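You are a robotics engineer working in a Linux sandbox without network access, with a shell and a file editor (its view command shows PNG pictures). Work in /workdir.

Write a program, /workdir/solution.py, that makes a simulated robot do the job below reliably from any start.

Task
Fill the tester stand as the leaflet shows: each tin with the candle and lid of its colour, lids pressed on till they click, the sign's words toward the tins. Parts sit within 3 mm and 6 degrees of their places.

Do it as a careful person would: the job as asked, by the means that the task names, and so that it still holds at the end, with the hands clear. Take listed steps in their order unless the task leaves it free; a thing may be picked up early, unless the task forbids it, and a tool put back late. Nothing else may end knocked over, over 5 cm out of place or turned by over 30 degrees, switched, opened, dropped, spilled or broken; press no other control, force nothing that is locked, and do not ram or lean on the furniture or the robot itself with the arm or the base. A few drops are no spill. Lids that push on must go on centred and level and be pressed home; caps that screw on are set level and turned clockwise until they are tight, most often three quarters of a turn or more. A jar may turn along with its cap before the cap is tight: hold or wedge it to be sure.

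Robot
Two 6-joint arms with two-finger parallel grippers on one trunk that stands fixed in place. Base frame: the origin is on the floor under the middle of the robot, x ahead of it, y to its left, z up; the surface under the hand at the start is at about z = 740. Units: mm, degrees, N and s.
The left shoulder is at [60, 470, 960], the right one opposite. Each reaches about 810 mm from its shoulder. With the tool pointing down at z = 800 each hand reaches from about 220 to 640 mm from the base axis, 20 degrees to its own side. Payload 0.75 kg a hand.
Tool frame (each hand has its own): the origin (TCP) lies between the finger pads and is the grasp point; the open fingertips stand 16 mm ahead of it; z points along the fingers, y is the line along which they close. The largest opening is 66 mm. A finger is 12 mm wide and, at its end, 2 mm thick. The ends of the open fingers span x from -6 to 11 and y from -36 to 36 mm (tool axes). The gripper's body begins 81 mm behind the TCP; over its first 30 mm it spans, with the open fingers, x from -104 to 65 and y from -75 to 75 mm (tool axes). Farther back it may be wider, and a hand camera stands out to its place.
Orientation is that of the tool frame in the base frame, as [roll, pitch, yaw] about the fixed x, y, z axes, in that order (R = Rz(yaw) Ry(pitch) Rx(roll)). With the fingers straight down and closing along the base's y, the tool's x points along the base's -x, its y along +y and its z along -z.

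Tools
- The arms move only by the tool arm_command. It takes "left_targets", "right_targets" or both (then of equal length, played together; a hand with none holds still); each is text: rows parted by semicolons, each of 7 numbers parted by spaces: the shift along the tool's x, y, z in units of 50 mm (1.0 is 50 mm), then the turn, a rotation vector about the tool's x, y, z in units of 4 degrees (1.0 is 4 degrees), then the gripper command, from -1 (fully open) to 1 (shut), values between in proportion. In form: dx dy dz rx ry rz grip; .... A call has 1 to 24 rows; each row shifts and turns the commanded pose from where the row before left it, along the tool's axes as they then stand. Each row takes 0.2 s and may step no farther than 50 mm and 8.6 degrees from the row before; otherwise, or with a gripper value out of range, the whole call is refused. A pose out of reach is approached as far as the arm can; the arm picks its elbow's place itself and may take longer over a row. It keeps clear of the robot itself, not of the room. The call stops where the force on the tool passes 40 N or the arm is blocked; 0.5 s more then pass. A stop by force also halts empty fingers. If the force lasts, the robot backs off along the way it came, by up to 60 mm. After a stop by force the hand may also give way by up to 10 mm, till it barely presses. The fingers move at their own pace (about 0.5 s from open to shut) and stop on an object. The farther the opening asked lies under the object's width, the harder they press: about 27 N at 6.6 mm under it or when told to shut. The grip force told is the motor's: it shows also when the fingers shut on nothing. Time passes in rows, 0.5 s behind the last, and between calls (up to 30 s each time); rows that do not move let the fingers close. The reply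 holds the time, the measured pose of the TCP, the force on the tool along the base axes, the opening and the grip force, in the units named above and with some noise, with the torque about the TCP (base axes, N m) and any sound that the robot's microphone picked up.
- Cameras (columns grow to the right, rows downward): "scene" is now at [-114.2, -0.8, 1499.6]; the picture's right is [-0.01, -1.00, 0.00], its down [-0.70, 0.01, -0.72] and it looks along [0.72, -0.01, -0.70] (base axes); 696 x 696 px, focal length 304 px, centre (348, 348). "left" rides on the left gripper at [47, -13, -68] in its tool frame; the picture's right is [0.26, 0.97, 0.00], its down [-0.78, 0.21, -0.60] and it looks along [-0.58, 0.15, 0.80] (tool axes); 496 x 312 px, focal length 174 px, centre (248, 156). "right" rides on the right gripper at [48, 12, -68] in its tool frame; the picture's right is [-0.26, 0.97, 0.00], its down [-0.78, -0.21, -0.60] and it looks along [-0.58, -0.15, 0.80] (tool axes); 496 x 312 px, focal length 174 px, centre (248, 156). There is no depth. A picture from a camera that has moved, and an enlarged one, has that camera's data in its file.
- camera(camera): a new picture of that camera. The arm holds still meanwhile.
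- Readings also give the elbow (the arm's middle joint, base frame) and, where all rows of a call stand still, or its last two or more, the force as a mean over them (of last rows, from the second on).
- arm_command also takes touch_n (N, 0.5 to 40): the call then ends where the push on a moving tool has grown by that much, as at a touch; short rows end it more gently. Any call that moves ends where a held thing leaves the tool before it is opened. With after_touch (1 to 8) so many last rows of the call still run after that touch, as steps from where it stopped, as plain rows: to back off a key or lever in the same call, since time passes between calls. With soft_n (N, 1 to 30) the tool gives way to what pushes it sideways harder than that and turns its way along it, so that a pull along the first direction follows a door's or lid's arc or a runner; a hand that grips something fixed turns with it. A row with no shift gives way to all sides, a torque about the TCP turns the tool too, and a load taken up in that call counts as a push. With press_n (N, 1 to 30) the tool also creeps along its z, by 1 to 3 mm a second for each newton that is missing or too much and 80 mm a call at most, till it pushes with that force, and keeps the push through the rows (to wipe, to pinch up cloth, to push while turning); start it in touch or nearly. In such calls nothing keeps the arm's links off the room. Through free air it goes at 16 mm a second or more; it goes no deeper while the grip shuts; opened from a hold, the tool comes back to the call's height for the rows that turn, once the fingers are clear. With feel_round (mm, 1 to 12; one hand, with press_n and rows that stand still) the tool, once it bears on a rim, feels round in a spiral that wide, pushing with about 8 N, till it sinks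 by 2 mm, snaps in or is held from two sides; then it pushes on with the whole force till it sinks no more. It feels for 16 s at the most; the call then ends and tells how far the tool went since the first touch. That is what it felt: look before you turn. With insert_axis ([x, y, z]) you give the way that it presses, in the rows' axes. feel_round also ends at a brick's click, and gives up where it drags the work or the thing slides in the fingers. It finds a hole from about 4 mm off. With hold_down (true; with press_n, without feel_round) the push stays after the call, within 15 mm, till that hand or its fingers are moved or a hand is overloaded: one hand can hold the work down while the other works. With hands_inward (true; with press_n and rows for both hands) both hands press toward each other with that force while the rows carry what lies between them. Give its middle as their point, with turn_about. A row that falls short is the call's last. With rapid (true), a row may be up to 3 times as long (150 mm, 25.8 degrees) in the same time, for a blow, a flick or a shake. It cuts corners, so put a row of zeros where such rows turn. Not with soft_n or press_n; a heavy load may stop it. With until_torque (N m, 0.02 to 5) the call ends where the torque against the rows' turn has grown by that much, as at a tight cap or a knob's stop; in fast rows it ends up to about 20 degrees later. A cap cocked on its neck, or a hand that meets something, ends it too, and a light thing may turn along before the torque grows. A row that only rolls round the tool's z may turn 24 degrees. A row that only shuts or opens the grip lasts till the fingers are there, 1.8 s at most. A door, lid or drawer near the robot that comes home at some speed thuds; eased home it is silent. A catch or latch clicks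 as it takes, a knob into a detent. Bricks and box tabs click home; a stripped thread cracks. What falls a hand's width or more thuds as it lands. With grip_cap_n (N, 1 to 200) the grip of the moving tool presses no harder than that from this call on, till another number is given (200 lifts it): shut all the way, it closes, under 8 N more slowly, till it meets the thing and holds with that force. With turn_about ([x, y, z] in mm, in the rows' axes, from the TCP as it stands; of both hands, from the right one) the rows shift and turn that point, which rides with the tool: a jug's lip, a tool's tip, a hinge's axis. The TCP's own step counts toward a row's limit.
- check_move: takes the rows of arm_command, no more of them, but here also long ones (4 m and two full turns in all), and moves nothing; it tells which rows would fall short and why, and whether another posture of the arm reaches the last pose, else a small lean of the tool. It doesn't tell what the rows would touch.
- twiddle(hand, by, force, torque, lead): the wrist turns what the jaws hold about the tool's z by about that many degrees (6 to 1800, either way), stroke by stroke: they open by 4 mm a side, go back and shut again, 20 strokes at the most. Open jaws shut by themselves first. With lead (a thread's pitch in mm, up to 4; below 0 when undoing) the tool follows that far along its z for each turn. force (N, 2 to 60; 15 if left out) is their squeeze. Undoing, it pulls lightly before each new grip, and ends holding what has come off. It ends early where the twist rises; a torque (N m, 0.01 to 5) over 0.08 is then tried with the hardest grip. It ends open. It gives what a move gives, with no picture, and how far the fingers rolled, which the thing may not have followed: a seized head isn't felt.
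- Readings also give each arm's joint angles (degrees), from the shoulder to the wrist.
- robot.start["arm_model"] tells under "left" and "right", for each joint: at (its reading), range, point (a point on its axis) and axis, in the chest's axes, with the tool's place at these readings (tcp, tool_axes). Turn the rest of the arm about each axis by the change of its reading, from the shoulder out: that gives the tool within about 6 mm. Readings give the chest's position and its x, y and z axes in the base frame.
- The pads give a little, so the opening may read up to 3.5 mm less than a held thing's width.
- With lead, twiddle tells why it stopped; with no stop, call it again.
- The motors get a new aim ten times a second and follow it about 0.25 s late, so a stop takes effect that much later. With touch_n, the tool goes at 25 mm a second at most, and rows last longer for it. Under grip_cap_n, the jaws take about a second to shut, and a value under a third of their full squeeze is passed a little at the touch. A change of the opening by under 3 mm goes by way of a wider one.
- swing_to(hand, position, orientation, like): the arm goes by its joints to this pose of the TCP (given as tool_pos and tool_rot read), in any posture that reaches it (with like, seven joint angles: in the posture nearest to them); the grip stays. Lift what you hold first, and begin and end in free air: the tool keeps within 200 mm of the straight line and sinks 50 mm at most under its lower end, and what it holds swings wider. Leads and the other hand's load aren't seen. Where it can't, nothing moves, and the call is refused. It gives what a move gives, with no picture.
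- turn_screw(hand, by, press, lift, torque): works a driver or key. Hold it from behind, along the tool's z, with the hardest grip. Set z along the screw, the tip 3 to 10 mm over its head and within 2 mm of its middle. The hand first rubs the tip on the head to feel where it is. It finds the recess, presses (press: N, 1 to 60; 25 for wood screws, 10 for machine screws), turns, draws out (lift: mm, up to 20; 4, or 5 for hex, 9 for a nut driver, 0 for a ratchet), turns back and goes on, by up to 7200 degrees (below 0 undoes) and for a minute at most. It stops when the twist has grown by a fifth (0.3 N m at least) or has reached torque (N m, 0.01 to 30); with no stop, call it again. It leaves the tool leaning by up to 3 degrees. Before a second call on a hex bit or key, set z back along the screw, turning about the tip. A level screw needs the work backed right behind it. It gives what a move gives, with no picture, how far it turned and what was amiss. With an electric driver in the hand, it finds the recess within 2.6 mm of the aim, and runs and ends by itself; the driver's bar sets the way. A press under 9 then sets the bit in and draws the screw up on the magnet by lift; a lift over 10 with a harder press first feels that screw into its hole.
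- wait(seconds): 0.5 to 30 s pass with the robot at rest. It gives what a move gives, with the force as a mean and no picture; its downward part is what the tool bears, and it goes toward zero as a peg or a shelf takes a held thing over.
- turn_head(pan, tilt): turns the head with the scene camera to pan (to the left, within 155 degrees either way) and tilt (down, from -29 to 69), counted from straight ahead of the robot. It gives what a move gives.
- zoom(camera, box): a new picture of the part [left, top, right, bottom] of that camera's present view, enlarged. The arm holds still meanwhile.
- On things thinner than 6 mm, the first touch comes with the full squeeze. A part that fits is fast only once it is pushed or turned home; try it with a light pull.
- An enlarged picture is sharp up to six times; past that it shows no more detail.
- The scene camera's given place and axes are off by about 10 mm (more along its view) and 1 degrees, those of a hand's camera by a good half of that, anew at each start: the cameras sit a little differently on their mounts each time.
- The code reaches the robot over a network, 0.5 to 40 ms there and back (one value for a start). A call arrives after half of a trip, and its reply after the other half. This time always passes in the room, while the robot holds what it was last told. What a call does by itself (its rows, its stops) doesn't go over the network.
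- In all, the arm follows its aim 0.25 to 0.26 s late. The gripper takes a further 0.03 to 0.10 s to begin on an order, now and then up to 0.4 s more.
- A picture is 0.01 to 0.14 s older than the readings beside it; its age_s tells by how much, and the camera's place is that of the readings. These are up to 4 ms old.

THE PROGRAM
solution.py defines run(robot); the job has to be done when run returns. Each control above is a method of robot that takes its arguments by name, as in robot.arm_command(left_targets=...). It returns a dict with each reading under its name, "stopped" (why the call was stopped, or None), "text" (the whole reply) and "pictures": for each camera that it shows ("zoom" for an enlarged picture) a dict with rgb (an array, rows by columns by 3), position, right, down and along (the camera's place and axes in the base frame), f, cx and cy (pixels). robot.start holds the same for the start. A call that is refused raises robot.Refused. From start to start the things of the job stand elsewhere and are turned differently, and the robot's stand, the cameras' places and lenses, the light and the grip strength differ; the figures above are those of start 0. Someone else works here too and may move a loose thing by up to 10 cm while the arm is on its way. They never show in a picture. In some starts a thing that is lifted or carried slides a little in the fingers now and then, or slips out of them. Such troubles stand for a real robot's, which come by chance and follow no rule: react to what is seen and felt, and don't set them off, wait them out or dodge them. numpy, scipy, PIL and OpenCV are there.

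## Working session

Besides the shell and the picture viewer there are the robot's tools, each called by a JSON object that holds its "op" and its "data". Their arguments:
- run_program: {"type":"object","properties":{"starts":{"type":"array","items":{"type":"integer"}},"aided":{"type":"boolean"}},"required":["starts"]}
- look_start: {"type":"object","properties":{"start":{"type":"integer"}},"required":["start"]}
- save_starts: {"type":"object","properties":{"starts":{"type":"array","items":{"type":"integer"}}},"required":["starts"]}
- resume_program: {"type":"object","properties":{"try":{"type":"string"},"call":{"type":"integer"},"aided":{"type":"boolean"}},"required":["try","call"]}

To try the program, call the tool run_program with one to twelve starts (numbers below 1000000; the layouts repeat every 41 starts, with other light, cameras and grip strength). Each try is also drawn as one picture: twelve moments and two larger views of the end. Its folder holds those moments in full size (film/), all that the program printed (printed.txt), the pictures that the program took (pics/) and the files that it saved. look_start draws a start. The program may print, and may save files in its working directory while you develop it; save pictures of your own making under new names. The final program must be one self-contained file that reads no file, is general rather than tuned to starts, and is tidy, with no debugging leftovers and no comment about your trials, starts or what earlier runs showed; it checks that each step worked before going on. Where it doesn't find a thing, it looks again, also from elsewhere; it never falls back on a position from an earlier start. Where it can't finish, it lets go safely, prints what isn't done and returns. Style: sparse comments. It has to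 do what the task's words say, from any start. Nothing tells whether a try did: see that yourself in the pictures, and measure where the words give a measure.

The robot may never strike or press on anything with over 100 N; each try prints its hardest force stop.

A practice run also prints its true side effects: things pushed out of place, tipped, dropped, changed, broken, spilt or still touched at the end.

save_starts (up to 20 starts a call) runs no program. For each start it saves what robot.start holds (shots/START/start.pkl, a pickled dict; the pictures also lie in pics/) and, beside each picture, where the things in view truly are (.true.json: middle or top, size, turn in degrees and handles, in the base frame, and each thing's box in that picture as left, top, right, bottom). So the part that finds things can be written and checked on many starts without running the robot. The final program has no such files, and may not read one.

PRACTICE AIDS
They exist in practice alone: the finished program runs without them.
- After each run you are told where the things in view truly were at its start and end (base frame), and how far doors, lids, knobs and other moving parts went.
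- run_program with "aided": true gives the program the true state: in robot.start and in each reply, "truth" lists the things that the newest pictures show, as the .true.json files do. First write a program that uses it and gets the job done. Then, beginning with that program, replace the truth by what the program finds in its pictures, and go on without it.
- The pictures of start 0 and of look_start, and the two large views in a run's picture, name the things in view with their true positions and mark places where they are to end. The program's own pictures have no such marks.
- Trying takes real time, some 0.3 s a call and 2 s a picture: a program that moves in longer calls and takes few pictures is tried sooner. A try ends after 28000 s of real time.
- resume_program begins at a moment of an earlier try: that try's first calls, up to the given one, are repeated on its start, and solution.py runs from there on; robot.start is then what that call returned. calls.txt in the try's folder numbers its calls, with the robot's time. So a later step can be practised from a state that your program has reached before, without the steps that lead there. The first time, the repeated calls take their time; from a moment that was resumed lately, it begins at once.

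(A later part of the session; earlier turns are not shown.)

```bash
cd /workdir; cat src/c_vision.py src/d_scene.py
```

```text
def sample(image, u):
    u = np.asarray(u, np.float32)
    flat = u.reshape(-1, u.shape[-2], 2)
    parts = [cv2.remap(image, flat[k:k + 30000], None, cv2.INTER_LINEAR, borderMode=cv2.BORDER_REPLICATE)
             for k in range(0, len(flat), 30000)]
    return np.concatenate(parts).reshape(u.shape[:-1] + image.shape[2:])


class View:
    def __init__(self, picture):
        self.rgb = np.asarray(picture['rgb'], np.uint8)
        U, _, V = np.linalg.svd(np.array([picture['right'], picture['down'], picture['along']], float).T)
        self.T = pose(picture['position'], U @ V)
        self.f = picture['f']
        self.centre = np.array([picture['cx'], picture['cy']]) - 0.5
        self.size = np.array(self.rgb.shape[1::-1])
        self.image = cv2.GaussianBlur(self.rgb.astype(np.float32), (0, 0), 0.7)
        hue, sat, value = cv2.split(cv2.cvtColor(self.image, cv2.COLOR_RGB2HSV))
        tinted = (sat > 0.11) & (sat * value > 11)
        masks = [tinted & ((hue > 318) | (hue < 9)), tinted & (hue > 245) & (hue <= 318),
                 tinted & (hue > 80) & (hue < 175), (sat > 0.24) & (hue > 12) & (hue < 55) & (value > 30),
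                 (sat < 0.2) & (value > 50) & (value < 215), (value < 95) & (sat * value < 28), value >= 0]
        self.masks = [m.astype(np.float32) for m in masks]
        self.value, self.sat = value, sat

    def project(self, X):
        Y = apply(inv(self.T), X)
        return self.f * Y[..., :2] / np.maximum(Y[..., 2:], 1.0) + self.centre

    def rays(self, u):
        u = np.asarray(u, float)
        return unit(np.concatenate([(u - self.centre) / self.f, np.ones(u.shape[:-1] + (1,))], -1)) @ self.T[:3, :3].T

    def on_plane(self, u, z):
        ray = self.rays(u)
        return self.T[:3, 3] + ray * (z - self.T[2, 3]) / ray[..., 2:]

    def contains(self, u, border=3):
        return ((u > border) & (u < self.size - 1 - border)).all(-1)


class Edges:
    """The edge samples of some things that a view should show, about three pixels apart."""

    def __init__(self, view, things, blockers):
        eye = view.T[:3, 3]
        parts = [np.vstack([np.empty((0, 13))] + t.edges(apply(inv(t.T), eye))) for t in things]
        for t, E in zip(things, parts):
            E[:, :9] = (E[:, :9].reshape(-1, 3) @ t.T[:3, :3].T).reshape(-1, 9)
            E[:, :3] += t.p
        E = np.vstack(parts)
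        owner = np.repeat(np.arange(len(things)), [len(p) for p in parts])
        u = view.project(E[:, :3])
        step = view.project(E[:, :3] + 0.5 * E[:, 3:6]) - view.project(E[:, :3] - 0.5 * E[:, 3:6])
        depth = (E[:, :3] - eye) @ view.T[:3, 2]
        keep = np.diff(np.floor(np.cumsum(np.minimum(norm(step) / 3, 1))), prepend=0) > 0
        index = np.flatnonzero(keep & view.contains(u) & (depth > 15))
        for b in blockers:
            margin = -0.5 if b.kind == 'board' else 2.0 * norm(b.p - eye) / view.f
            margin = min(margin, 0.8) if b.kind == 'stand' else margin
            hidden = b.hides(eye, E[index, :3], margin)
            if b in things:
                hidden &= owner[index] != things.index(b)
            index = index[~hidden]
        E, depth = E[index], depth[index, None]
        self.view, self.X, self.u, self.owner = view, E[:, :3], u[index], owner[index]
        self.material, self.outline, self.shade, self.weight = E[:, 9].astype(int), E[:, 10] > 0, E[:, 11], E[:, 12]
        self.tangent = unit(step[index])
        n = self.tangent[:, ::-1] * [-1, 1]
        inward = view.project(self.X + 0.3 * E[:, 6:9]) - self.u
        self.normal = n * np.where((inward * n).sum(1) > 0, -1, 1)[:, None]
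        along = -(self.normal * (self.u - view.centre)).sum(1, keepdims=True)
        self.gradient = np.c_[view.f * self.normal, along] / depth @ view.T[:3, :3].T

    def masks_at(self, masks, u):
        out = np.zeros(u.shape[:-1], np.float32)
        for m in np.unique(self.material):
            out[self.material == m] = sample(masks[m], u[self.material == m])
        return out

    def candidates(self, reach):
        """Where along each outward normal the picture has edges, and how well these suit."""
        s = np.arange(-reach - 1, reach + 1.01, 0.5)
        u = self.u[:, None] + s[:, None] * self.normal[:, None]
        profile = sum(sample(self.view.image, u + k * self.tangent[:, None]) for k in (-1.2, 0, 1.2)) / 3
        change = profile[:, 2:] - profile[:, :-2]
        g = norm(change)
        a, b, c = g[:, :-2], g[:, 1:-1], g[:, 2:]
        where = s[2:-2] + (0.25 * (a - c) / np.minimum(a - 2 * b + c, -1e-6)).clip(-0.5, 0.5)
        u, n = u[:, 2:-2], self.normal[:, None]
        inside = np.maximum(*(self.masks_at(self.view.masks, u - k * n) for k in (1.2, 2.2)))
        outside = self.masks_at(self.view.masks, u + 3 * n) * self.outline[:, None]
        quality = ((b >= a) & (b > c) & (b > 3.5)) * b / (b + 12) * (0.08 + 0.92 * inside) * (1 - 0.5 * outside)
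        return where, quality * (self.shade[:, None] * change[:, 1:-1].sum(2) <= 0)


class Fit:
    """How well the edges of each thing were found, and how sure the poses are."""

    def __init__(self):
        self.share, self.count, self.sought, self.cov = {}, {}, {}, {}

    def found(self, thing, share=0.5, count=15):
        return self.share.get(thing, 0) >= share and self.count.get(thing, 0) >= count

    def total(self):
        return sum(self.count.values())

    def overall(self):
        return self.total() / max(sum(self.sought.values()), 1)


def refine(view, things, blockers, free, reaches=(6, 3, 2), priors=None):
    """Moves the view and things in `free` (a dict of covariances) till the edges match the picture."""
    bodies = list(free)
    priors = {b: (priors or {}).get(b, b.T) for b in bodies}
    information = np.zeros((6 * len(bodies),) * 2)
    for k, b in enumerate(bodies):
        information[6 * k:6 * k + 6, 6 * k:6 * k + 6] = np.linalg.inv(free[b])
    fit = Fit()
    for reach in reaches:
        E = Edges(view, things, blockers)
        if len(E.X) < 6:
            return Fit()
        where, quality = E.candidates(reach)
        J = np.hstack([np.c_[E.gradient, np.radians(np.cross(E.X - b.T[:3, 3], E.gradient))]
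                       * (-1 if b is view else (E.owner == things.index(b))[:, None]) for b in bodies])
        pull = information @ np.concatenate([offset(priors[b], b.T) for b in bodies])
        x, rows = np.zeros(J.shape[1]), np.arange(len(J))
        for scale in np.geomspace(0.6 * reach, max(0.2 * reach, 0.6), 5):
            match = quality / (1 + ((where - (J @ x)[:, None]) / scale) ** 2)
            best = match.argmax(1)
            d = where[rows, best]
            w = E.weight * match[rows, best] / (1 + ((d - J @ x) / (2 * scale)) ** 2) / scale ** 2
            H = J.T @ (J * w[:, None]) + information
            x = np.linalg.solve(H, J.T @ (w * d) + pull)
        for k, b in enumerate(bodies):
            b.T = nudged(b.T, x[6 * k:6 * k + 6])
    good = (np.abs(d - J @ x) < 1.0) & (quality[rows, best] > 0.15)
    cov = np.linalg.inv(H)
    fit.cov = {b: cov[6 * k:6 * k + 6, 6 * k:6 * k + 6] for k, b in enumerate(bodies)}
    for k, t in enumerate(things):
        mine = E.owner == k
        fit.count[t], fit.sought[t] = int(good[mine].sum()), int(mine.sum())
        fit.share[t] = (E.weight * good)[mine].sum() / max(E.weight[mine].sum(), 1)
    fit.E, fit.good, fit.res = E, good, d - J @ x  #DBG
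    return fit


def rough_poses(view, things, blockers, body, cov, tries=1500, keep=3):
    """Poses of the view or of a thing, drawn from cov, at which the outlines enclose the right colours."""
    E = Edges(view, things, blockers)
    if E.outline.sum() < 6:
        return []
    weight = E.outline / np.sqrt(np.bincount(E.owner, E.outline)[E.owner] + 20)
    index = np.flatnonzero(E.outline)
    index = index[::1 + len(index) // 300]
    X, normal, weight, E.material = E.X[index], E.normal[index, None], weight[index], E.material[index]
    origin, sign = body.T[:3, 3], -1 if body is view else 1
    random = np.random.default_rng(0)
    root = np.linalg.cholesky(cov)

    def score(x, blur):
        masks = {m: cv2.GaussianBlur(view.masks[m], (0, 0), blur) for m in np.unique(E.material)}
        R = Rotation.from_rotvec(sign * x[:, 3:], degrees=True).as_matrix()
        u = view.project(np.einsum('kij,nj->nki', R, X - origin) + origin + sign * x[:, :3])
        contrast = E.masks_at(masks, u - 1.3 * blur * normal) - E.masks_at(masks, u + 1.3 * blur * normal)
        return weight @ contrast

    x = random.normal(size=(tries, 6)) @ root.T * random.uniform(0.3, 1.5, (tries, 1))
    for blur, scale, count in ((4, 0.3, 20), (2.5, 0.12, 10), (1.5, 0.05, keep)):
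        best = x[np.argsort(-score(x, blur))[:count]]
        x = np.r_[best, np.repeat(best, 30, 0) + scale * random.normal(size=(30 * count, 6)) @ root.T]
    return [nudged(body.T, b) for b in best]


def search(view, things, blockers, body, free, reaches=(5, 3, 2)):
    """Like refine, where `body` may be far from where it is thought to be."""
    priors = {b: b.T for b in free}
    results = []
    for start in [body.T] + rough_poses(view, things, blockers, body, free[body]):
        for b in free:
            b.T = priors[b]
        body.T = start
        fit = refine(view, things, blockers, free, reaches, priors)
        merit = sum(fit.count[t] * fit.share[t] for t in fit.count)
        results.append((merit, fit, {b: b.T for b in free}))
    _, fit, poses = max(results, key=lambda r: r[0])
    for b in free:
        b.T = poses[b]
    return fit
def plan_view(view, mask, z, step):
    """A grid on the plane at height z, and the mask's values there."""
    x, y = np.meshgrid(np.arange(150, 1000, step), np.arange(-750, 750, step), indexing='ij')
    X = np.dstack([x, y, np.full(x.shape, z)])
    u = view.project(X)
    plan = sample(mask.astype(np.float32), u)
    plan[~view.contains(u)] = 0
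    return X, plan


def correlate(image, kernel):
    return cv2.filter2D(image, -1, kernel.astype(np.float32), borderType=cv2.BORDER_CONSTANT)


def edge_field(image):
    """Edge directions as the cosine and sine of twice their angle, fading where there is no edge."""
    gx, gy = np.gradient(np.atleast_3d(image).astype(np.float32), axis=(0, 1))
    strength = (gx * gx + gy * gy).sum(2) + 100
    return [cv2.GaussianBlur(f.sum(2) / strength, (0, 0), 0.8) for f in (gx * gx - gy * gy, 2 * gx * gy)]


def blobs(mask, least):
    count, labels, stats, _ = cv2.connectedComponentsWithStats(mask.astype(np.uint8))
    return [np.argwhere(labels == k)[:, ::-1] for k in range(1, count) if stats[k, cv2.CC_STAT_AREA] >= least]


def guess_board(view, step=8):
    X, plan = plan_view(view, view.masks[GREY] * (view.value > 80), BOARD_Z, step)
    grid = step * np.dstack(np.mgrid[-45:46, -45:46])
    found = []
    for yaw in range(-120, -59, 2):
        R = turn(yaw * EZ)
        outside = (np.abs(grid @ R[:2, :2]) - BOARD_HALF).max(-1)
        inner, outer = outside < 0, (outside > step) & (outside < 3 * step)
        score = correlate(plan, inner / inner.sum() - outer / outer.sum())
        found.append((score.max(), pose(X.reshape(-1, 3)[score.argmax()], R)))
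    return Board(best_first(found)[0][1])


def find_board(view):
    """Finds the board and corrects the view's pose by it."""
    board, given = guess_board(view), view.T
    refine(view, [board], [], {board: spread([20, 20, 0.01], [0.01, 0.01, 3])}, (12, 8))
    fit = refine(view, [board], [], {view: spread([8, 8, 16], 1.0, view.T)}, (12, 8, 4, 2, 2))
    if not fit.found(board, 0.4):
        raise Setback('the kit board is not in sight')
    back = nudged(view.T, offset(given, view.T) * [1, 1, 0, 0, 0, 1]) @ inv(view.T)
    board.T, view.T = back @ board.T, back @ view.T
    return board


def stand_guesses(view, board, step=3):
    X, plan = plan_view(view, view.image, BOARD_Z + STAND_TOP - 1, step)
    field = edge_field(plan)
    near = (np.abs(apply(inv(board.T), X)[..., :2]) < BOARD_HALF + 60).all(-1)
    grid = step * np.dstack(np.mgrid[-42:43, -42:43])
    found = []
    for yaw in range(0, 360, 4):
        R = turn(yaw * EZ)
        local = grid @ R[:2, :2]
        depth = np.min([(STAND_HALF - np.abs(local)).min(-1), (np.abs(local - [0, SLOT_Y]) - SLOT_HALF).max(-1)]
                       + [norm(local - p) - POCKET_RADIUS for p in POCKETS.values()], 0)
        score = near * sum(map(correlate, field, edge_field(30 * np.clip(depth / step, -1, 1))))
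        found.append((score.max(), pose(X.reshape(-1, 3)[score.argmax()] - (STAND_TOP - 1) * EZ, R)))
    return [T for _, T in best_first(found)[:5]]


def find_stand(view, board, blockers):
    results = []
    for T in stand_guesses(view, board):
        stand = Stand(T)
        for reaches in ((8, 6, 4, 3), (5, 3, 2)):
            fit = refine(view, [stand], blockers, {stand: spread([6, 6, 0.5], [1, 1, 3])}, reaches)
        results.append((fit.share.get(stand, 0), stand))
    share, stand = best_first(results)[0]
    if share < 0.5:
        raise Setback('the stand is not in sight')
    return stand


def find_leaflet(view, board):
    """The leaflet as a wall behind the board, if there is one."""
    X, pale = plan_view(view, (view.sat < 0.29) & (view.value > 150), TABLE_Z, 3)
    Y = apply(inv(board.T), X)
    pale = (pale > 0.5) & (Y[..., 1] > BOARD_HALF[1] + 5) & (Y[..., 1] < BOARD_HALF[1] + 280) & (abs(Y[..., 0]) < 420)
    patch = max(blobs(pale, 1500), key=len, default=None)
    if patch is None:
        return []
    hull = cv2.approxPolyDP(cv2.convexHull(X[patch[:, 1], patch[:, 0], :2].astype(np.float32)), 8, True)[:, 0]
    sides = [(a, b) for a, b in zip(hull, np.roll(hull, 1, 0)) if abs(a[1] - b[1]) > 200]
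    if not sides:
        return []
    a, b = min(sides, key=lambda s: s[0][0] + s[1][0])
    yaw, half = -np.degrees(np.arctan((a[0] - b[0]) / (a[1] - b[1]))), norm(a - b) / 2
    solid = box_solid([0, -half, 0], [200, half, 270])
    solid[3, :3] = turn(12 * EY) @ -EX
    return [Block(pose([*(a + b) / 2, TABLE_Z], turn(yaw * EZ)), solid)]


def past_edge(board, p):
    """How far a point lies outside the board, and which way that is."""
    local = apply(inv(board.T), p)[:2]
    beyond = np.abs(local) - BOARD_HALF
    way = np.sign(local) * (unit(beyond) if beyond.min() > 0 else beyond == beyond.max())
    return norm(beyond) if beyond.min() > 0 else beyond.max(), board.T[:3, :2] @ way


def resting_poses(part, board):
    """How the part may lie with its middle about where it is now, as poses with their covariances."""
    out, way = past_edge(board, part.middle)
    on_side = abs(part.axis[2]) < 0.5
    rise = (SIGN_HALF[1] if part.kind == 'sign' else part.radius) if on_side else part.height / 2
    R = align(part.axis, part.axis * ([1, 1, 0] if on_side else EZ)) @ part.T[:3, :3]
    spin = 15 if on_side or part.kind == 'sign' else 0.1
    ways = [(z, 0) for z, fits in ((BOARD_Z, out < 5), (TABLE_Z, out > part.radius - 6)) if fits]
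    if -8 < out < part.radius + 4:
        tilt = np.arcsin((BOARD_Z - TABLE_Z) / min(part.radius + out - 0.2 * rise, 2 * part.radius))
        ways.append((TABLE_Z + part.radius * np.sin(tilt), np.degrees(tilt)))
    for z, tilt in ways:
        tipped = turn(tilt * np.cross(EZ, way))
        T = pose([*part.middle[:2], z + rise * tipped[2, 2]], tipped @ R) @ pose(-part.height / 2 * EZ)
        yield T, spread([4, 4, 0.7], [3, 3, spin]) if tilt else spread([4, 4, 0.005], [0.005, 0.005, spin])


def window(view, part, margin):
    """Pixels round the part, and points behind it on their rays."""
    distance = norm(part.middle - view.T[:3, 3])
    n = int((np.hypot(part.radius, part.height / 2) + margin) * view.f / distance * 1.15)
    u = np.dstack(np.mgrid[-n:n + 1, -n:n + 1][::-1]) + np.round(view.project(part.middle))
    return u, view.T[:3, 3] + view.rays(u).reshape(-1, 3) * (distance + 100)


def likeness(view, part, mask, blockers):
    """The overlap, from 0 to 1, of the mask with what the part would show there."""
    u, X = window(view, part, 8)
    eye = view.T[:3, 3]
    near = part.hides(eye, X, 6.0)
    X, seen = X[near], sample(mask, u).ravel()[near] > 0.5
    drawn = part.painted(eye, X)
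    shows = drawn | ~part.hides(eye, X)
    for b in blockers:
        shows &= ~b.hides(eye, X - (100 + part.radius) * unit(X - eye))
    return (drawn & seen & shows).sum() / max(((drawn | seen) & shows).sum(), 0.25 * drawn.sum(), 1)


def attitudes(part, board, fallen):
    if not fallen:
        return [board.T[:3, :3]]
    lying = [turn(yaw * EZ) @ turn(90 * EX) for yaw in range(0, 360 if part.kind == 'tin' else 180, 20)]
    return {'sign': lying, 'candle': lying, 'tin': lying + [turn(180 * EX)], 'lid': []}[part.kind]


def sightings(view, part, board, others, fallen=False):
    """Poses at which the view may show the part, with a merit from 0 to 1 for each."""
    eye, before = view.T[:3, 3], part.T
    scale = view.f / norm(board.p - eye)
    mask = view.masks[part.material].copy()
    if part.kind == 'sign':
        mask = cv2.morphologyEx(mask, cv2.MORPH_CLOSE, np.ones((int(4 * scale) * 2 + 1,) * 2))
    pixels = np.argwhere(mask > 0)[:, ::-1]
    X = view.on_plane(pixels, TABLE_Z)
    known = (np.abs(apply(inv(board.T), X)[:, :2]) > BOARD_HALF + 260).any(1)
    for t in others:
        known |= t.hides(eye, X - 45 * unit(X - eye)) if t.colour != part.colour or t.kind == 'block' else t.hides(eye, X, 1.0)
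    mask[pixels[known, 1], pixels[known, 0]] = 0
    found = []
    for blob in blobs(mask, 120 * scale ** 2):
        if len(blob) > 12000 * scale ** 2:
            continue
        centre = view.on_plane(blob.mean(0), BOARD_Z + (12 if fallen else part.height / 2))
        guesses = []
        for R in attitudes(part, board, fallen):
            part.T = pose(centre, R) @ pose(-part.height / 2 * EZ)
            u, X = window(view, part, 6)
            drawn = part.painted(eye, X)
            kernel = 0.9 * drawn + 0.7 * part.hides(eye, X) - 0.6 * part.hides(eye, X, 4.0)
            kernel = kernel.reshape(u.shape[:2]) / max(drawn.sum(), 1)
            lo = np.maximum(blob.min(0) - len(u), 0)
            hi = blob.max(0) + len(u)
            score = correlate(mask[lo[1]:hi[1], lo[0]:hi[0]], kernel)
            peaks = (score > 0.15) & (score == cv2.dilate(score, np.ones((len(u) // 2,) * 2)))
            for v in np.argwhere(peaks):
                pixel = v[::-1] + lo
                if norm(blob - pixel).min() < len(u) / 3:
                    guesses.append((score[tuple(v)], pixel, R))
        for _, pixel, R in best_first(guesses)[:2]:
            part.T = pose(view.on_plane(pixel, centre[2] - 3), R) @ pose(-part.height / 2 * EZ)
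            for T, cov in list(resting_poses(part, board)):
                part.T = T
                part.T = shifted(T, view.on_plane(pixel, part.middle[2]) - part.middle)
                fit = refine(view, [part], others, {part: cov}, (4, 3, 2))
                if fit.found(part, 0.3, 8):
                    rests = np.exp(-(angle(part.axis, T[:3, 2]) / 15) ** 2)
                    found.append((rests * fit.share[part] * likeness(view, part, mask, others), part.T))
    part.T = before
    return found
```

```bash
cd /workdir; cat src/e_kit.py src/f_arm.py
```

```text
class Kit:
    """What is known of the things on the table, and the scene camera that watches them."""

    def __init__(self, robot):
        self.robot = robot
        self.wide = View(robot.camera(camera='scene')['pictures']['scene'])
        view = self.zoom(guess_board(self.wide).p, 600)
        self.board = find_board(view)
        self.fixtures = find_leaflet(view, self.board)
        self.stand = find_stand(view, self.board, [])
        if self.overhang() < 15:
            self.stand.T = pose([*self.stand.p[:2], BOARD_Z], align(self.stand.axis, EZ) @ self.stand.T[:3, :3])
        self.rounds = {(k, c): Round(k, c, pose()) for k in SIZES for c in COLOURS}
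        self.sign = Sign(pose())
        self.parts = [*self.rounds.values(), self.sign]
        for part in self.parts:
            part.state = LOST
        self.holder = None
        self.find_lost(view, [])
        things = self.landmarks()
        for reaches in ((4, 3), (3, 2, 2)):
            free = {t: self.play(t, 3.0) for t in things[1:]}
            refine(view, things, self.obstacles(), {view: spread([6, 6, 8], 0.6, view.T), **free}, reaches)
        self.wide.T = view.T

    def zoom(self, point, half):
        u = self.wide.project(point)
        n = int(min(half * self.wide.f / norm(point - self.wide.T[:3, 3]), self.wide.size.min() / 2))
        left, top = np.clip(u - n, 0, self.wide.size - 2 * n).astype(int).tolist()
        view = View(self.robot.zoom(camera='scene', box=[left, top, left + 2 * n, top + 2 * n])['pictures']['zoom'])
        view.T = self.wide.T
        return view

    def having(self, *states):
        return [part for part in self.parts if part.state in states]

    def landmarks(self):
        return [self.board, self.stand] + self.having(LOOSE) + [p for p in self.having(SEATED) if p.kind != 'candle']

    def obstacles(self, but=()):
        return [t for t in self.landmarks() + self.fixtures if t not in but]

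    def play(self, thing, shift):
        """How far a resting thing may be from its known pose."""
        spin = 0.1 if isinstance(thing, Round) and thing.axis[2] > 0.7 else shift * (1.0 if thing is self.sign else 0.4)
        if thing.state == SEATED:
            return spread([min(shift, 0.5)] * 2 + [0.1], [0.3, 0.3, spin])
        if angle(thing.axis, EZ) > 0.5 or (thing is self.stand and self.overhang() > 15):
            return spread([shift, shift, 0.8], [2.5, 2.5, spin])
        return spread([shift, shift, 0.005], [0.005, 0.005, spin])

    def overhang(self):
        corners = apply(self.stand.T, list(itertools.product(*zip(*Stand.corners))))
        return max(past_edge(self.board, p)[0] for p in corners)

    def move(self, thing, T):
        for part in self.having(SEATED) if thing is self.stand else []:
            part.T = T @ inv(thing.T) @ part.T
        thing.T = T

    def base_of(self, part):
        return self.stand if part.kind in ('tin', 'sign') else self.rounds['tin', part.colour]

    def place_of(self, part):
        """Where the part belongs, and how far above that it enters its base."""
        if part.kind == 'sign':
            return self.stand.T @ pose([0, SLOT_Y, SLOT_FLOOR]), STAND_TOP - SLOT_FLOOR
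        if part.kind == 'tin':
            return self.stand.T @ pose([*POCKETS[part.colour], POCKET_FLOOR]), STAND_TOP - POCKET_FLOOR
        tin, z = self.base_of(part), SEAT_IN_TIN[part.kind]
        return tin.T @ pose(z * EZ), tin.height - z

    def find_lost(self, view, screens):
        for fallen in (False, True):
            others = self.obstacles([self.board, self.holder]) + screens
            found = [(merit, part, T) for part in self.having(LOST)
                     for merit, T in sightings(view, part, self.board, others, fallen)]
            for merit, part, T in best_first(found):
                middle = apply(T, part.height / 2 * EZ)
                taken = any(norm(middle - p.middle) < 25 for p in self.having(LOOSE) if p.colour == part.colour)
                if part.state == LOST and merit > 0.25 and not taken:
                    part.T, part.state = T, LOOSE
                    part.merit = merit  #DBG
                    if part is self.sign:
                        self.read_sign(view)

    def read_sign(self, view):
        """Settles which face of the sign has the words; upright, it stands in its holder."""
        sign = self.sign
        if sign.axis[2] > 0.9 and not self.holder:
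            sign.T = shifted(sign.T, view.on_plane(view.project(sign.middle), sign.middle[2] + 2) - sign.middle)
            self.holder = Block(sign.T, box_solid([-36, -12, -2], [36, 12, 14]))
            self.fixtures.append(self.holder)
        face = [(x, 0, z) for x in range(-24, 25) for z in range(18, 66)]
        shade = sample(view.value, view.project(apply(sign.T, face)))
        words = (shade > np.percentile(shade, 25) + 25).mean()
        sign.words = words  #DBG
        if (words > 0.04) != (apply(inv(sign.T), view.T[:3, 3])[1] < 0):
            sign.T = sign.T @ pose(R=turn(180 * EZ))
UPPER_ARM = np.array([59.55, 0.0, 300.0])
FOREARM, WRIST = 300.0, 199.74
CHAIN = ((EZ, 0 * EX), (EY, UPPER_ARM), (EY, FOREARM * EX), (EX, 0 * EX), (EY, 0 * EX), (EX, WRIST * EX))
FLANGE = np.array([[0.0, 0, 1], [0, 1, 0], [-1, 0, 0]])
JOINT_RANGE = np.array([[-120, -40, -52, -150, 14, -165], [120, 67, 70, 150, 122, 165]])
ROW_SHIFT, ROW_TURN, MOST_ROWS = 50.0, 4.0, 24


def leaning(heading, lean):
    """The tool pointing down, its tip leaning out toward the heading."""
    return turn(heading * EZ) @ turn(-lean * EY) @ np.diag([-1.0, 1, -1])


def forward(joints):
    """The tool's pose from the shoulder, and its nudge per degree of each joint."""
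    p, R, pivots, axes = np.zeros(3), np.eye(3), [], []
    for a, (axis, link) in zip(joints, CHAIN):
        pivots.append(p)
        axes.append(R @ axis)
        R = R @ turn(a * axis)
        p = p + R @ link
    return pose(p, R @ FLANGE), np.c_[np.radians(np.cross(axes, p - pivots)), axes].T


def inverse(T):
    x, y, z = T[:3, 3] - WRIST * T[:3, 2]
    upper, span, rise = norm(UPPER_ARM), norm([x, y, z]), np.arctan2(z, np.hypot(x, y))
    near, far = (np.arccos(min(1.0, (a * a + span * span - b * b) / (2 * a * span)))
                 for a, b in ((upper, FOREARM), (FOREARM, upper)))
    waist, shoulder, droop = np.degrees([np.arctan2(y, x), np.arccos(UPPER_ARM[0] / upper) - rise - near, far - rise])
    W = turn(-droop * EY) @ turn(-waist * EZ) @ T[:3, :3] @ FLANGE.T
    wrist = np.arctan2(W[1, 0], -W[2, 0]), np.arccos(np.clip(W[0, 0], -1, 1)), np.arctan2(W[0, 1], W[0, 2])
    return np.array([waist, shoulder, droop - shoulder, *np.degrees(wrist)])


def between(A, B, shift, twist):
    """Poses on the straight way from A to B, in steps no longer than shift and twist."""
    x = offset(B, A)
    n = max(1, int(np.ceil(max(norm(x[:3]) / shift, norm(x[3:]) / twist))))
    return [nudged(A, x * (k + 1) / n) for k in range(n)]


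class Arm:
    """Moves a tool to true poses, allowing for errors in the readings and for sticky joints."""

    def __init__(self, robot, side):
        self.robot, self.side = robot, side
        self.shoulder = np.add(robot.start['chest position'], robot.start['arm_model'][side]['point'][1])
        self.errors = np.zeros(15)  # of the joints, the shoulder's place and the tool's seat
        self.doubt = np.diag(np.square([1.5, 1, 1.3, 2.5, 2.5, 4, 12, 12, 3, 1, 1, 1, 0.4, 0.4, 0.4]))
        self.lags = np.array([[-0.12, -2.4, -0.8, -0.2, -0.25, -0.2], [0.12, -0.25, 0.05, 0.2, 0.2, 0.2]])
        self.opening = FULL_GAP
        self.joints = None
        self.read(robot.start)
        self.command = self.joints

    def read(self, reply):
        mirror = 1 if self.side == 'right' else -1
        joints = np.delete(reply[f'{self.side}_joint angles'], 2) * [mirror, 1, 1, mirror, 1, mirror] - 90 * np.eye(6)[2]
        T, J = forward(joints)
        joints += np.linalg.pinv(J[:3]) @ (reply[f'{self.side}_tool_pos'] - self.shoulder - T[:3, 3])
        if self.joints is not None:
            self.doubt[9:, 9:] += spread(0.3, 0.08) * min(norm(joints - self.joints) / 30, 1)
        self.joints, self.reply = joints, reply
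        self.gap = reply[f'{self.side}_finger_gap']
        self.force = np.array(reply.get(f'{self.side}_mean force', reply[f'{self.side}_ft_force']))

    def seat(self):
        return nudged(pose(), self.errors[9:])

    def pose_at(self, joints):
        return shifted(forward(joints + self.errors[:6])[0], self.shoulder + self.errors[6:9]) @ self.seat()

    def joints_for(self, T):
        return inverse(shifted(T @ inv(self.seat()), -self.shoulder - self.errors[6:9])) - self.errors[:6]

    @property
    def tool(self):
        return self.pose_at(self.joints)

    def sensitivity(self):
        T, J = forward(self.joints + self.errors[:6])
        return np.c_[J, np.eye(6, 3), np.kron(np.eye(2), T[:3, :3])]

    def learn(self, T, cov):
        """Takes in that the tool was seen at T."""
        H = self.sensitivity()
        gain = self.doubt @ H.T @ np.linalg.inv(H @ self.doubt @ H.T + cov)
        before = self.errors
        for _ in range(2):
            self.errors = before + gain @ (offset(T, self.tool) + H @ (self.errors - before))
        self.doubt = self.doubt - gain @ H @ self.doubt

    def strain(self, T):
        """How awkward a pose is; infinite if it is out of reach."""
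        joints = self.joints_for(T)
        room = np.minimum(joints - JOINT_RANGE[0], JOINT_RANGE[1] - joints)
        if room.min() < 0:
            return np.inf
        tight = np.maximum(1 - room / [10, 5, 20, 30, 20, 30], 0)
        return tight ** 2 @ [1, 1, 5, 1, 2, 1] + (joints[3] / 90) ** 2 + (joints[5] / 150) ** 2

    def heading(self, p):
        x, y, _ = p - self.shoulder
        return np.degrees(np.arctan2(y, x))

    def send(self, rows, **options):
        grip = 1 - 2 * self.opening / FULL_GAP
        text = '; '.join(' '.join(f'{v:.5f}' for v in (*x[:3] / ROW_SHIFT, *x[3:] / ROW_TURN, grip)) for x in rows)
        self.read(self.robot.arm_command(**{f'{self.side}_targets': text}, **options))
        trace_call(self, rows)  #DBG

    def drive(self, commands):
        """Plays joint commands. If the robot stops short, its command is no longer known."""
        poses = [forward(self.command)[0]]
        for joints in commands:
            poses += between(poses[-1], forward(joints)[0], 48, 8.4)
        at, rows = poses[0], []
        for T in poses[1:]:
            rows.append(offset(inv(at) @ T, pose()).round(1))
            at = at @ nudged(pose(), rows[-1])
        for k in range(0, len(rows), MOST_ROWS):
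            self.send(rows[k:k + MOST_ROWS])
            if self.reply['stopped']:
                self.command = self.joints + self.lags.mean(0)
                raise Setback(f'the {self.side} arm stopped: {self.reply["stopped"]}')
        self.command = inverse(at)

    def follow(self, path):
        """Goes through true poses. Each joint is commanded ahead by the lag it last showed that way."""
        at, commands, way = self.joints, [self.command], np.full(6, -1)
        for T in path:
            goal = self.joints_for(T)
            moves = np.abs(goal - at) > [0.02, 0.03, 0.03, 0.12, 0.08, 0.3]
            way, at = np.where(moves, goal > at, way), np.where(moves, goal, at)
            commands.append(np.where(moves, goal + self.lags[way, range(6)], commands[-1]))
        self.drive(commands[1:])
        for k in np.flatnonzero(way >= 0):
            self.lags[way[k], k] += 0.3 * (self.command[k] - self.joints[k] - self.lags[way[k], k])
        trace_follow(self, path[-1], way)  #DBG

    def line(self, T, step=20.0):
        self.follow(between(self.tool, T, step, 6))

    def shift(self, d):
        self.drive([inverse(T) for T in between(forward(self.command)[0], shifted(forward(self.command)[0], d), 6, 6)])
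        trace_follow(self, self.tool, [-1] * 6)  #DBG

    def grip(self, opening, **options):
        self.opening = min(opening, FULL_GAP)
        self.send([np.zeros(6)] * 3, **options)

    def swing(self, T):
        """Goes to a pose as read, which also makes the command known."""
        orientation = Rotation.from_matrix(T[:3, :3]).as_euler('xyz', degrees=True)
        self.read(self.robot.swing_to(hand=self.side, position=T[:3, 3].tolist(), orientation=orientation.tolist()))
        self.command = inverse(shifted(T, -self.shoulder))
```

```bash
cd /workdir; cat src/g_hand.py src/h_plan.py src/i_job.py src/y_debug.py; cat dev/build.py dev/log.sh dev/show.py
```

```text
def lattice(lo, hi, step):
    return np.array(list(itertools.product(*(np.linspace(a, b, int(abs(b - a) / step) + 2) for a, b in zip(lo, hi)))))


HAND_BODY = np.vstack([lattice(lo, hi, 30) for lo, hi in (([-24, -72, -111], [35, 72, -45]),
                                                          ([35, -40, -111], [65, 40, -68]),
                                                          ([-104, -25, -124], [-58, 25, -85]))])


def hand_points(gap):
    """Points on the hand, and the room that each should keep."""
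    fingers = np.vstack([finger_section(back, gap, side) for back in (0, 6, 12, 20, 30, 45) for side in (-1, 1)])
    return np.r_[fingers, HAND_BODY], np.r_[np.zeros(len(fingers)), np.full(len(HAND_BODY), 5.0)]


def part_points(part):
    if part.kind == 'sign':
        return lattice(*Sign.corners, 20)
    return np.vstack([part.radius * spokes(12) + z * EZ for z in (0, part.height)])


def clearance(X, margin, obstacles):
    return (np.min([X[..., 2] - TABLE_Z] + [t.distance(X) for t in obstacles], 0) - margin).min()


class Hand(Arm):
    """An arm with its gripper and camera."""

    def __init__(self, robot, side):
        super().__init__(robot, side)
        self.kit = self.held = self.in_hand = None
        view = View(robot.start['pictures'][side])
        self.mount = inv(self.tool) @ view.T
        self.home = pose([300, np.sign(self.shoulder[1]) * 600, 1000], leaning(0, 0))

    def picture(self):
        return View(self.robot.camera(camera=self.side)['pictures'][self.side])

    def screens(self):
        """Blocks that cover the hand and the forearm."""
        tool = self.tool
        wrist, elbow = apply(tool, -WRIST * EZ), np.array(self.reply[f'{self.side}_elbow'])
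        return [Block(tool, box_solid([-108, -80, -230], [70, 80, -40])),
                Block(tool, box_solid([-30, -62, -45], [35, 62, 18 + (self.held.height if self.held else 0)])),
                Block(pose(elbow, align(EZ, wrist - elbow)), box_solid([-50, -50, -60], [50, 50, 340]))]

    def calibrate(self):
        """Finds how the camera sits from the fingers, and the arm's errors from looks at the board."""
        heading = self.heading(self.kit.board.p)
        out = turn(heading * EZ) @ EX
        nominal, mounts, shots = self.mount, [], []
        for reach, z, twist, lean in ((330, 940, 0, -5), (400, 900, 35, 5), (430, 900, -35, 15)):
            self.line(pose([*(self.shoulder + reach * out)[:2], z], leaning(heading + twist, lean)), 40)
            view = self.picture()
            view.T, fingers = nominal, Fingers(self.gap)
            fit = search(view, [fingers], [], view, {view: spread([4, 4, 7], 0.5, nominal)})
            note('mount', offset(view.T, nominal), fit.share)  #DBG
            mounts.append((fit.share.get(fingers, 0), view.T))
            self.mount = best_first(mounts)[0][1]
            self.locate(view)

    def locate(self, view, target=None, play=2.0):
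        """Finds the tool's true pose from the picture, and the target's."""
        kit = self.kit
        view.T = self.tool @ self.mount
        things = kit.landmarks()
        before = {t: t.T for t in things}
        H = self.sensitivity()
        cov = H @ self.doubt @ H.T + spread(1.0, 0.3)

        def blockers():
            tool = view.T @ inv(self.mount)
            load = [Block(tool @ self.in_hand, self.held.solid)] if self.held else []
            return kit.obstacles() + finger_blocks(tool, self.gap) + load

        if np.trace(cov[3:, 3:]) > 1:
            search(view, things, blockers(), view, {view: cov})
        free = {view: cov, **{t: kit.play(t, play if t is target else 1.0) for t in things[1:]}}
        fit = refine(view, things, blockers(), free, (6, 4, 2, 2))
        seen, fitted = view.T @ inv(self.mount), {t: t.T for t in things}
        for t in things:
            t.T = before[t]
        note('  look', self.side[0], offset(seen, self.tool).round(1), fit.total(), round(fit.overall(), 2), *([target.name, offset(fitted[target], target.T).round(1), fit.count.get(target), round(fit.share.get(target, 0), 2)] if target else []))  #DBG
        trace_picture(view, [fit, getattr(view, 'held_fit', None)], self.side[0])  #DBG
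        if fit.total() < 40 or fit.overall() < 0.35:
            return Fit()
        self.learn(seen, 4 * fit.cov[view] + spread(0.2, 0.06))
        if target and fit.found(target):
            kit.move(target, self.tool @ inv(seen) @ fitted[target])
        return fit

    def see_held(self, view):
        part, world = self.held, self.held.T
        view.T, part.T = self.mount, self.in_hand
        cov = spread([3, 1, 3], [3, 6, 3])
        fit = refine(view, [part], finger_blocks(pose(), self.gap), {part: cov}, (8, 5, 3, 2))
        if not fit.found(part, 0.7):
            part.T = self.in_hand
            fit = search(view, [part], finger_blocks(pose(), self.gap), part, {part: 6 * cov}, (8, 5, 3, 2))
        note('  held', offset(part.T, self.in_hand).round(1), fit.count.get(part), round(fit.share.get(part, 0), 2))  #DBG
        view.held_fit = fit  #DBG
        if fit.found(part, 0.4):
            self.in_hand = part.T
        part.T = world
        return fit.found(part, 0.4)

    def look(self, target=None, play=2.0):
        view = self.picture()
        if self.held:
            self.see_held(view)
        return self.locate(view, target, play)

    def outline(self):
        X, margin = hand_points(self.gap)
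        if not self.held:
            return X, margin
        load = apply(self.in_hand, part_points(self.held))
        return np.r_[X, load], np.r_[margin, np.zeros(len(load))]

    def glide(self, A, B):
        """A straight way for the tool along which the joints turn evenly."""
        a, b = self.joints_for(A), self.joints_for(B)
        n = int(max(norm(A[:3, 3] - B[:3, 3]) / 30, np.abs(b - a).max() / 5)) + 2
        shares = 0.5 - 0.5 * np.cos(np.linspace(0, np.pi, n + 1))
        return [pose(A[:3, 3] + s * (B - A)[:3, 3], self.pose_at(a + s * (b - a))) for s in shares]

    def travel(self, T):
        """Goes up, across and down to T, as low as the things on the way allow."""
        start, (X, margin) = self.tool, self.outline()
        routes = []
        for z in np.arange(T[2, 3] + 15, 1020, 15):
            A, B = (shifted(P, max(z - P[2, 3], 0) * EZ) for P in (start, T))
            across = self.glide(A, B)
            room = clearance(np.array([apply(P, X) for P in across]), margin, self.kit.obstacles())
            routes.append((min(room, 18) - 0.02 * z, between(start, A, 15, 6)[:-1] + across + between(B, T, 15, 6)))
            if room > 18:
                break
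        self.follow(best_first(routes)[0][1])
GRIP_DEPTH = {'tin': 14.0, 'candle': 9.0, 'lid': 7.0, 'sign': 18.0}
LEANS = (0, 10, 17, 24, 30, 35, 40, 45)


def width_across(part, grasp):
    """The part's width between the fingers."""
    if part.kind == 'sign':
        return 2 * np.abs(grasp[:2, 1]) @ SIGN_HALF
    return 2 * part.radius


def grasp_on(part, heading, lean):
    """The tool's pose in the part's frame."""
    return pose((part.height - GRIP_DEPTH[part.kind]) * EZ, leaning(heading, lean)) @ pose(-PINCH)


def unspun(T):
    return pose(T[:3, 3], align(EZ, T[:3, 2]))


class Planner:
    """Chooses the hand and its poses for taking a part to a place."""

    def __init__(self, kit, hands, part):
        self.kit, self.hands, self.part = kit, hands, part
        self.obstacles = kit.obstacles([part])

    def cost(self, hand, T, grasp, extra):
        tool = T @ grasp
        strain = max(hand.strain(tool), hand.strain(shifted(tool, 50 * T[:3, 2])))
        if strain == np.inf:
            return strain
        X, margin = hand_points(min(width_across(self.part, grasp) + extra, FULL_GAP))
        X = apply(tool, X)
        room = clearance(np.array([X + 3 * EZ, X + 25 * EZ]), margin, self.obstacles)
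        return strain + 3 * max(1 - room / 6, 0) ** 2 if room > 0.5 else np.inf

    def best_grasp(self, hand, T, lean, extra):
        ahead = hand.heading(T[:3, 3])
        grasps = [inv(T) @ unspun(T) @ grasp_on(self.part, ahead + twist, lean) for twist in range(-90, 91, 15)]
        return min(((self.cost(hand, T, g, extra), g) for g in grasps), key=lambda c: c[0])

    def carry(self, A, B):
        """The best way for one hand from A to B: its cost, the hand, and the grasp as it is at either end."""
        ways = []
        for hand, lean in itertools.product(self.hands, LEANS):
            bias = ((lean - 14) / 22) ** 2
            if self.part.kind == 'sign':
                for heading, sense in itertools.product((0, 90, 180, 270), (1, -1)):
                    g = grasp_on(self.part, heading, sense * lean)
                    cost = self.cost(hand, A, g, 20) + self.cost(hand, B, g, 8) + bias + (heading % 180 > 0) * 2
                    ways.append((cost + (sense < 0) * lean / 20, hand, g, g))
            else:
                (a, take), (b, put) = self.best_grasp(hand, A, lean, 20), self.best_grasp(hand, B, lean, 6)
                ways.append((a + b + bias, hand, take, put))
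        return min(ways, key=lambda w: w[0])

    def free_spots(self):
        """Clear places on the board, those that both hands reach best first."""
        X = apply(self.kit.board.T, lattice([*(30 - BOARD_HALF), 0], [*(BOARD_HALF - 30), 0], 12)[::2])
        room = np.min([t.distance(X + 6 * EZ) for t in self.obstacles[1:]], 0) - self.part.radius
        far = np.max([norm(X - hand.shoulder) for hand in self.hands], 0)
        spots = []
        for k in np.argsort(far - 2 * np.minimum(room, 40)):
            if room[k] > 12 and all(norm(X[k] - p) > 40 for p in spots):
                spots.append(X[k])
        return [pose(p) for p in spots[:4]]

    def first_leg(self, goal):
        """Returns the hand, the grasps, and the place: the goal, or a spot on the way to it."""
        cost, *way = self.carry(self.part.T, goal)
        options = [(cost, way, goal)]
        if cost > 4 and self.part.kind != 'sign':
            for spot in self.free_spots():
                cost, *way = self.carry(self.part.T, spot)
                options.append((cost + self.carry(spot, goal)[0] + 3, way, spot))
        cost, way, place = min(options, key=lambda o: o[0])
        self.total = cost  #DBG
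        if cost == np.inf:
            raise Setback(f'no hand can take the {self.part.name} to its place')
        return *way, place
def pivoted(T, R):
    """The tool turned about the point between its fingertips."""
    return pose(apply(T, PINCH), R @ T[:3, :3]) @ pose(-PINCH)


class Job:
    def __init__(self, robot):
        self.robot = robot
        self.hands = [Hand(robot, side) for side in ('left', 'right')]
        for hand in self.hands:
            hand.swing(hand.home)
        self.kit = Kit(robot)
        self.busy = None

    def use(self, hand):
        if self.busy is hand:
            return
        if self.busy:
            self.busy.travel(self.busy.home)
        self.busy = hand
        if hand and not hand.kit:
            hand.kit = self.kit
            hand.calibrate()

    def close_in(self, hand, aim, point, heights, tolerance):
        """Steps down along an axis, keeping a point of the tool on it. aim is a pose with that axis as its z."""
        for height in list(heights) + [heights[-1]] * 4:
            miss = apply(inv(aim), apply(hand.tool, point))
            if miss[2] < heights[-1] + 1.5 and norm(miss[:2]) < tolerance:
                break
            hand.shift(aim[:3, :3] @ [-miss[0], -miss[1], min(height - miss[2], 0)])
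        note('  close_in', apply(inv(aim), apply(hand.tool, point)))  #DBG

    def pick(self, hand, part, grasp):
        note('PICK', part.name, hand.side, round(angle(grasp[:3, 2], -EZ)))  #DBG
        depth = GRIP_DEPTH[part.kind]
        hand.opening = FULL_GAP
        hand.travel(part.T @ pose((depth + 35) * EZ) @ grasp)
        hand.look(part, 3)
        hand.line(part.T @ pose((depth + 12) * EZ) @ grasp, 8)
        hand.look(part)
        aim = part.T @ pose(apply(grasp, PINCH))
        self.close_in(hand, aim, PINCH, [depth + 4], 1.5)
        self.close_in(hand, aim, PINCH, [depth / 2, 0], 1.0)
        hand.look(part)
        hand.held, hand.in_hand, part.state = part, inv(hand.tool) @ part.T, HELD
        hand.grip(0)
        note('  gripped', hand.gap, hand.reply[hand.side + '_grasp_force'])  #DBG
        hand.look()
        hand.line(shifted(hand.tool, 25 * part.axis), 8)
        hand.look()

    def put(self, hand, part, grasp, spot):
        kit = self.kit
        base = kit.base_of(part) if spot is None else None
        note('PUT', part.name, spot is None)  #DBG

        def place():
            return kit.place_of(part) if spot is None else (spot, 0.0)

        def tool_for(height):
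            T = place()[0]
            R = T[:3, :3] @ grasp[:3, :3] @ hand.in_hand[:3, :3]
            R = T if part.kind == 'sign' else align(R[:, 2], T[:3, 2]) @ R
            return pose(apply(T, height * EZ), R) @ inv(hand.in_hand)

        entry = place()[1]
        hand.travel(tool_for(entry + 25))
        hand.look(base)
        hand.line(tool_for(entry + 12), 5)
        hand.look(base)
        self.close_in(hand, place()[0], hand.in_hand[:3, 3], [entry + 8, entry + 5, entry + 3], 0.6)
        hand.look(base)
        tips = apply(inv(hand.in_hand), finger_section(0, hand.gap, 1))[:, 2].min()
        low = max(entry + 2.5 - tips, 0) if part.kind == 'candle' else -5
        height = apply(inv(place()[0]), apply(hand.tool, hand.in_hand[:3, 3]))[2]
        n = int((height - low) / 4) + 1
        for _ in range(n):
            hand.shift(place()[0][:3, 2] * (low - height) / n)
            note('  down', apply(inv(place()[0]), apply(hand.tool, hand.in_hand[:3, 3])))  #DBG
        hand.look(base)
        if part.kind == 'lid' and spot is None:
            for _ in range(8):
                hand.shift(place()[0][:3, 2] * -6)
                note('  press', apply(inv(place()[0]), apply(hand.tool, hand.in_hand[:3, 3])))  #DBG
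            hand.look(base)
            hand.shift(place()[0][:3, 2] * 48)
        hand.grip(hand.gap + 9)
        hand.held, part.T, part.state = None, place()[0], SEATED if spot is None else LOOSE
        hand.line(shifted(hand.tool, 35 * part.axis), 8)
        hand.look(part if part.kind != 'candle' else base)


def run(robot):
    robot = Counted(robot)  #DBG
    job = Job(robot)
    kit = job.kit
    for part in [kit.rounds[k, 'green'] for k in SIZES] + [kit.sign]:
        goal, _ = kit.place_of(part)
        if part.kind == 'candle':
            goal = shifted(goal, 24 * EZ)
        hand, take, put, place = Planner(kit, job.hands, part).first_leg(goal)
        job.use(hand)
        job.pick(hand, part, take)
        job.put(hand, part, put, None if place is goal else place)
    job.use(None)
    trace_picture(kit.zoom(kit.stand.p, 150), [], 'end')  #DBG
import pickle, time, os, sys
np.set_printoptions(suppress=True, precision=2, linewidth=220)
_OUT = []
_CALLS = [0]
_T0 = time.time()


def note(*a):
    if not _OUT:
        _OUT.append(open('out.txt', 'w'))
    print(f'[{_CALLS[0]}]', *a, file=_OUT[0], flush=True)


class Counted:
    def __init__(self, robot):
        self.robot, self.start, self.Refused = robot, robot.start, robot.Refused

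    def __getattr__(self, name):
        def call(**k):
            _CALLS[0] += 1
            return getattr(self.robot, name)(**k)
        return call


def trace_call(arm, rows):
    r = arm.reply
    extra = {k: v for k, v in r.items() if v and not k.startswith(('left', 'right', 'chest', 'head', 'clock', 'text', 'pictures', 'truth'))}
    if extra:
        note('  !!', extra)


def trace_follow(arm, T, way):
    note('     mv', arm.side[0], apply(arm.tool, PINCH).round(1), 'err', offset(arm.tool, T).round(1), 'F', arm.force.round(), 'gap', arm.gap,
         ''.join('-+.'[w] for w in way), 'lag', (arm.command - arm.joints), 'q', arm.joints.round())


def trace_picture(view, fits, tag, **data):
    k = 2 if view.size[0] < 600 else 1
    im = cv2.resize(view.rgb, None, fx=k, fy=k, interpolation=cv2.INTER_CUBIC)
    for fit in fits:
        if hasattr(fit, 'E'):
            for u, g in zip((fit.E.u + .5) * k - .5, fit.good):
                cv2.circle(im, (int(round(u[0])), int(round(u[1]))), 1, (0, 255, 255) if g else (255, 0, 0), -1)
    cv2.imwrite(f'v{_CALLS[0]:04d}_{tag}.jpg', im[..., ::-1], [cv2.IMWRITE_JPEG_QUALITY, 88])
import glob,sys
def text(debug):
    out=[]
    for f in sorted(glob.glob('/workdir/src/*.py')):
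        if 'debug' in f and not debug: continue
        L=[l for l in open(f).read().rstrip('\n').split('\n') if debug or '#DBG' not in l]
        out.append('\n'.join(L))
    return '\n\n\n'.join(out)+'\n'
if __name__=='__main__':
    t=text('final' not in sys.argv)
    for a in sys.argv[1:]:
        if a.endswith('.py'): t+='\n\n'+open(a).read()
    open('/workdir/solution.py','w').write(t); compile(t,'s','exec'); print(len(t.split('\n')),'lines')
d=$(ls -dt /workdir/runs/*$1 | head -1); sed 's/ [-+.]\{6\} lag.*//; s/  */ /g; s/\[ /[/g; s/ \]/]/g; s/err \[-\?0\. -\?0\. -\?0\. -\?0\. -\?0\. -\?0\.\] //' $d/out.txt
import sys,glob,os
from util import *
d=sys.argv[1]; d=sorted(glob.glob('/workdir/runs/*'+(d if d!='-' else '')),key=os.path.getmtime)[-1]
ims=[]
for n in sys.argv[3:]:
    for f in sorted(glob.glob(f'{d}/v{int(n):04d}_*.jpg')):
        im=cv2.imread(f)[...,::-1].copy(); cv2.putText(im,n,(5,30),0,1,(255,255,0),2); ims.append(im)
c=int(sys.argv[2]); w=min(992,1500//c); montage(ims,c,size=(w,w*312//496 if ims[0].shape[0]!=ims[0].shape[1] else min(w,696)))
```

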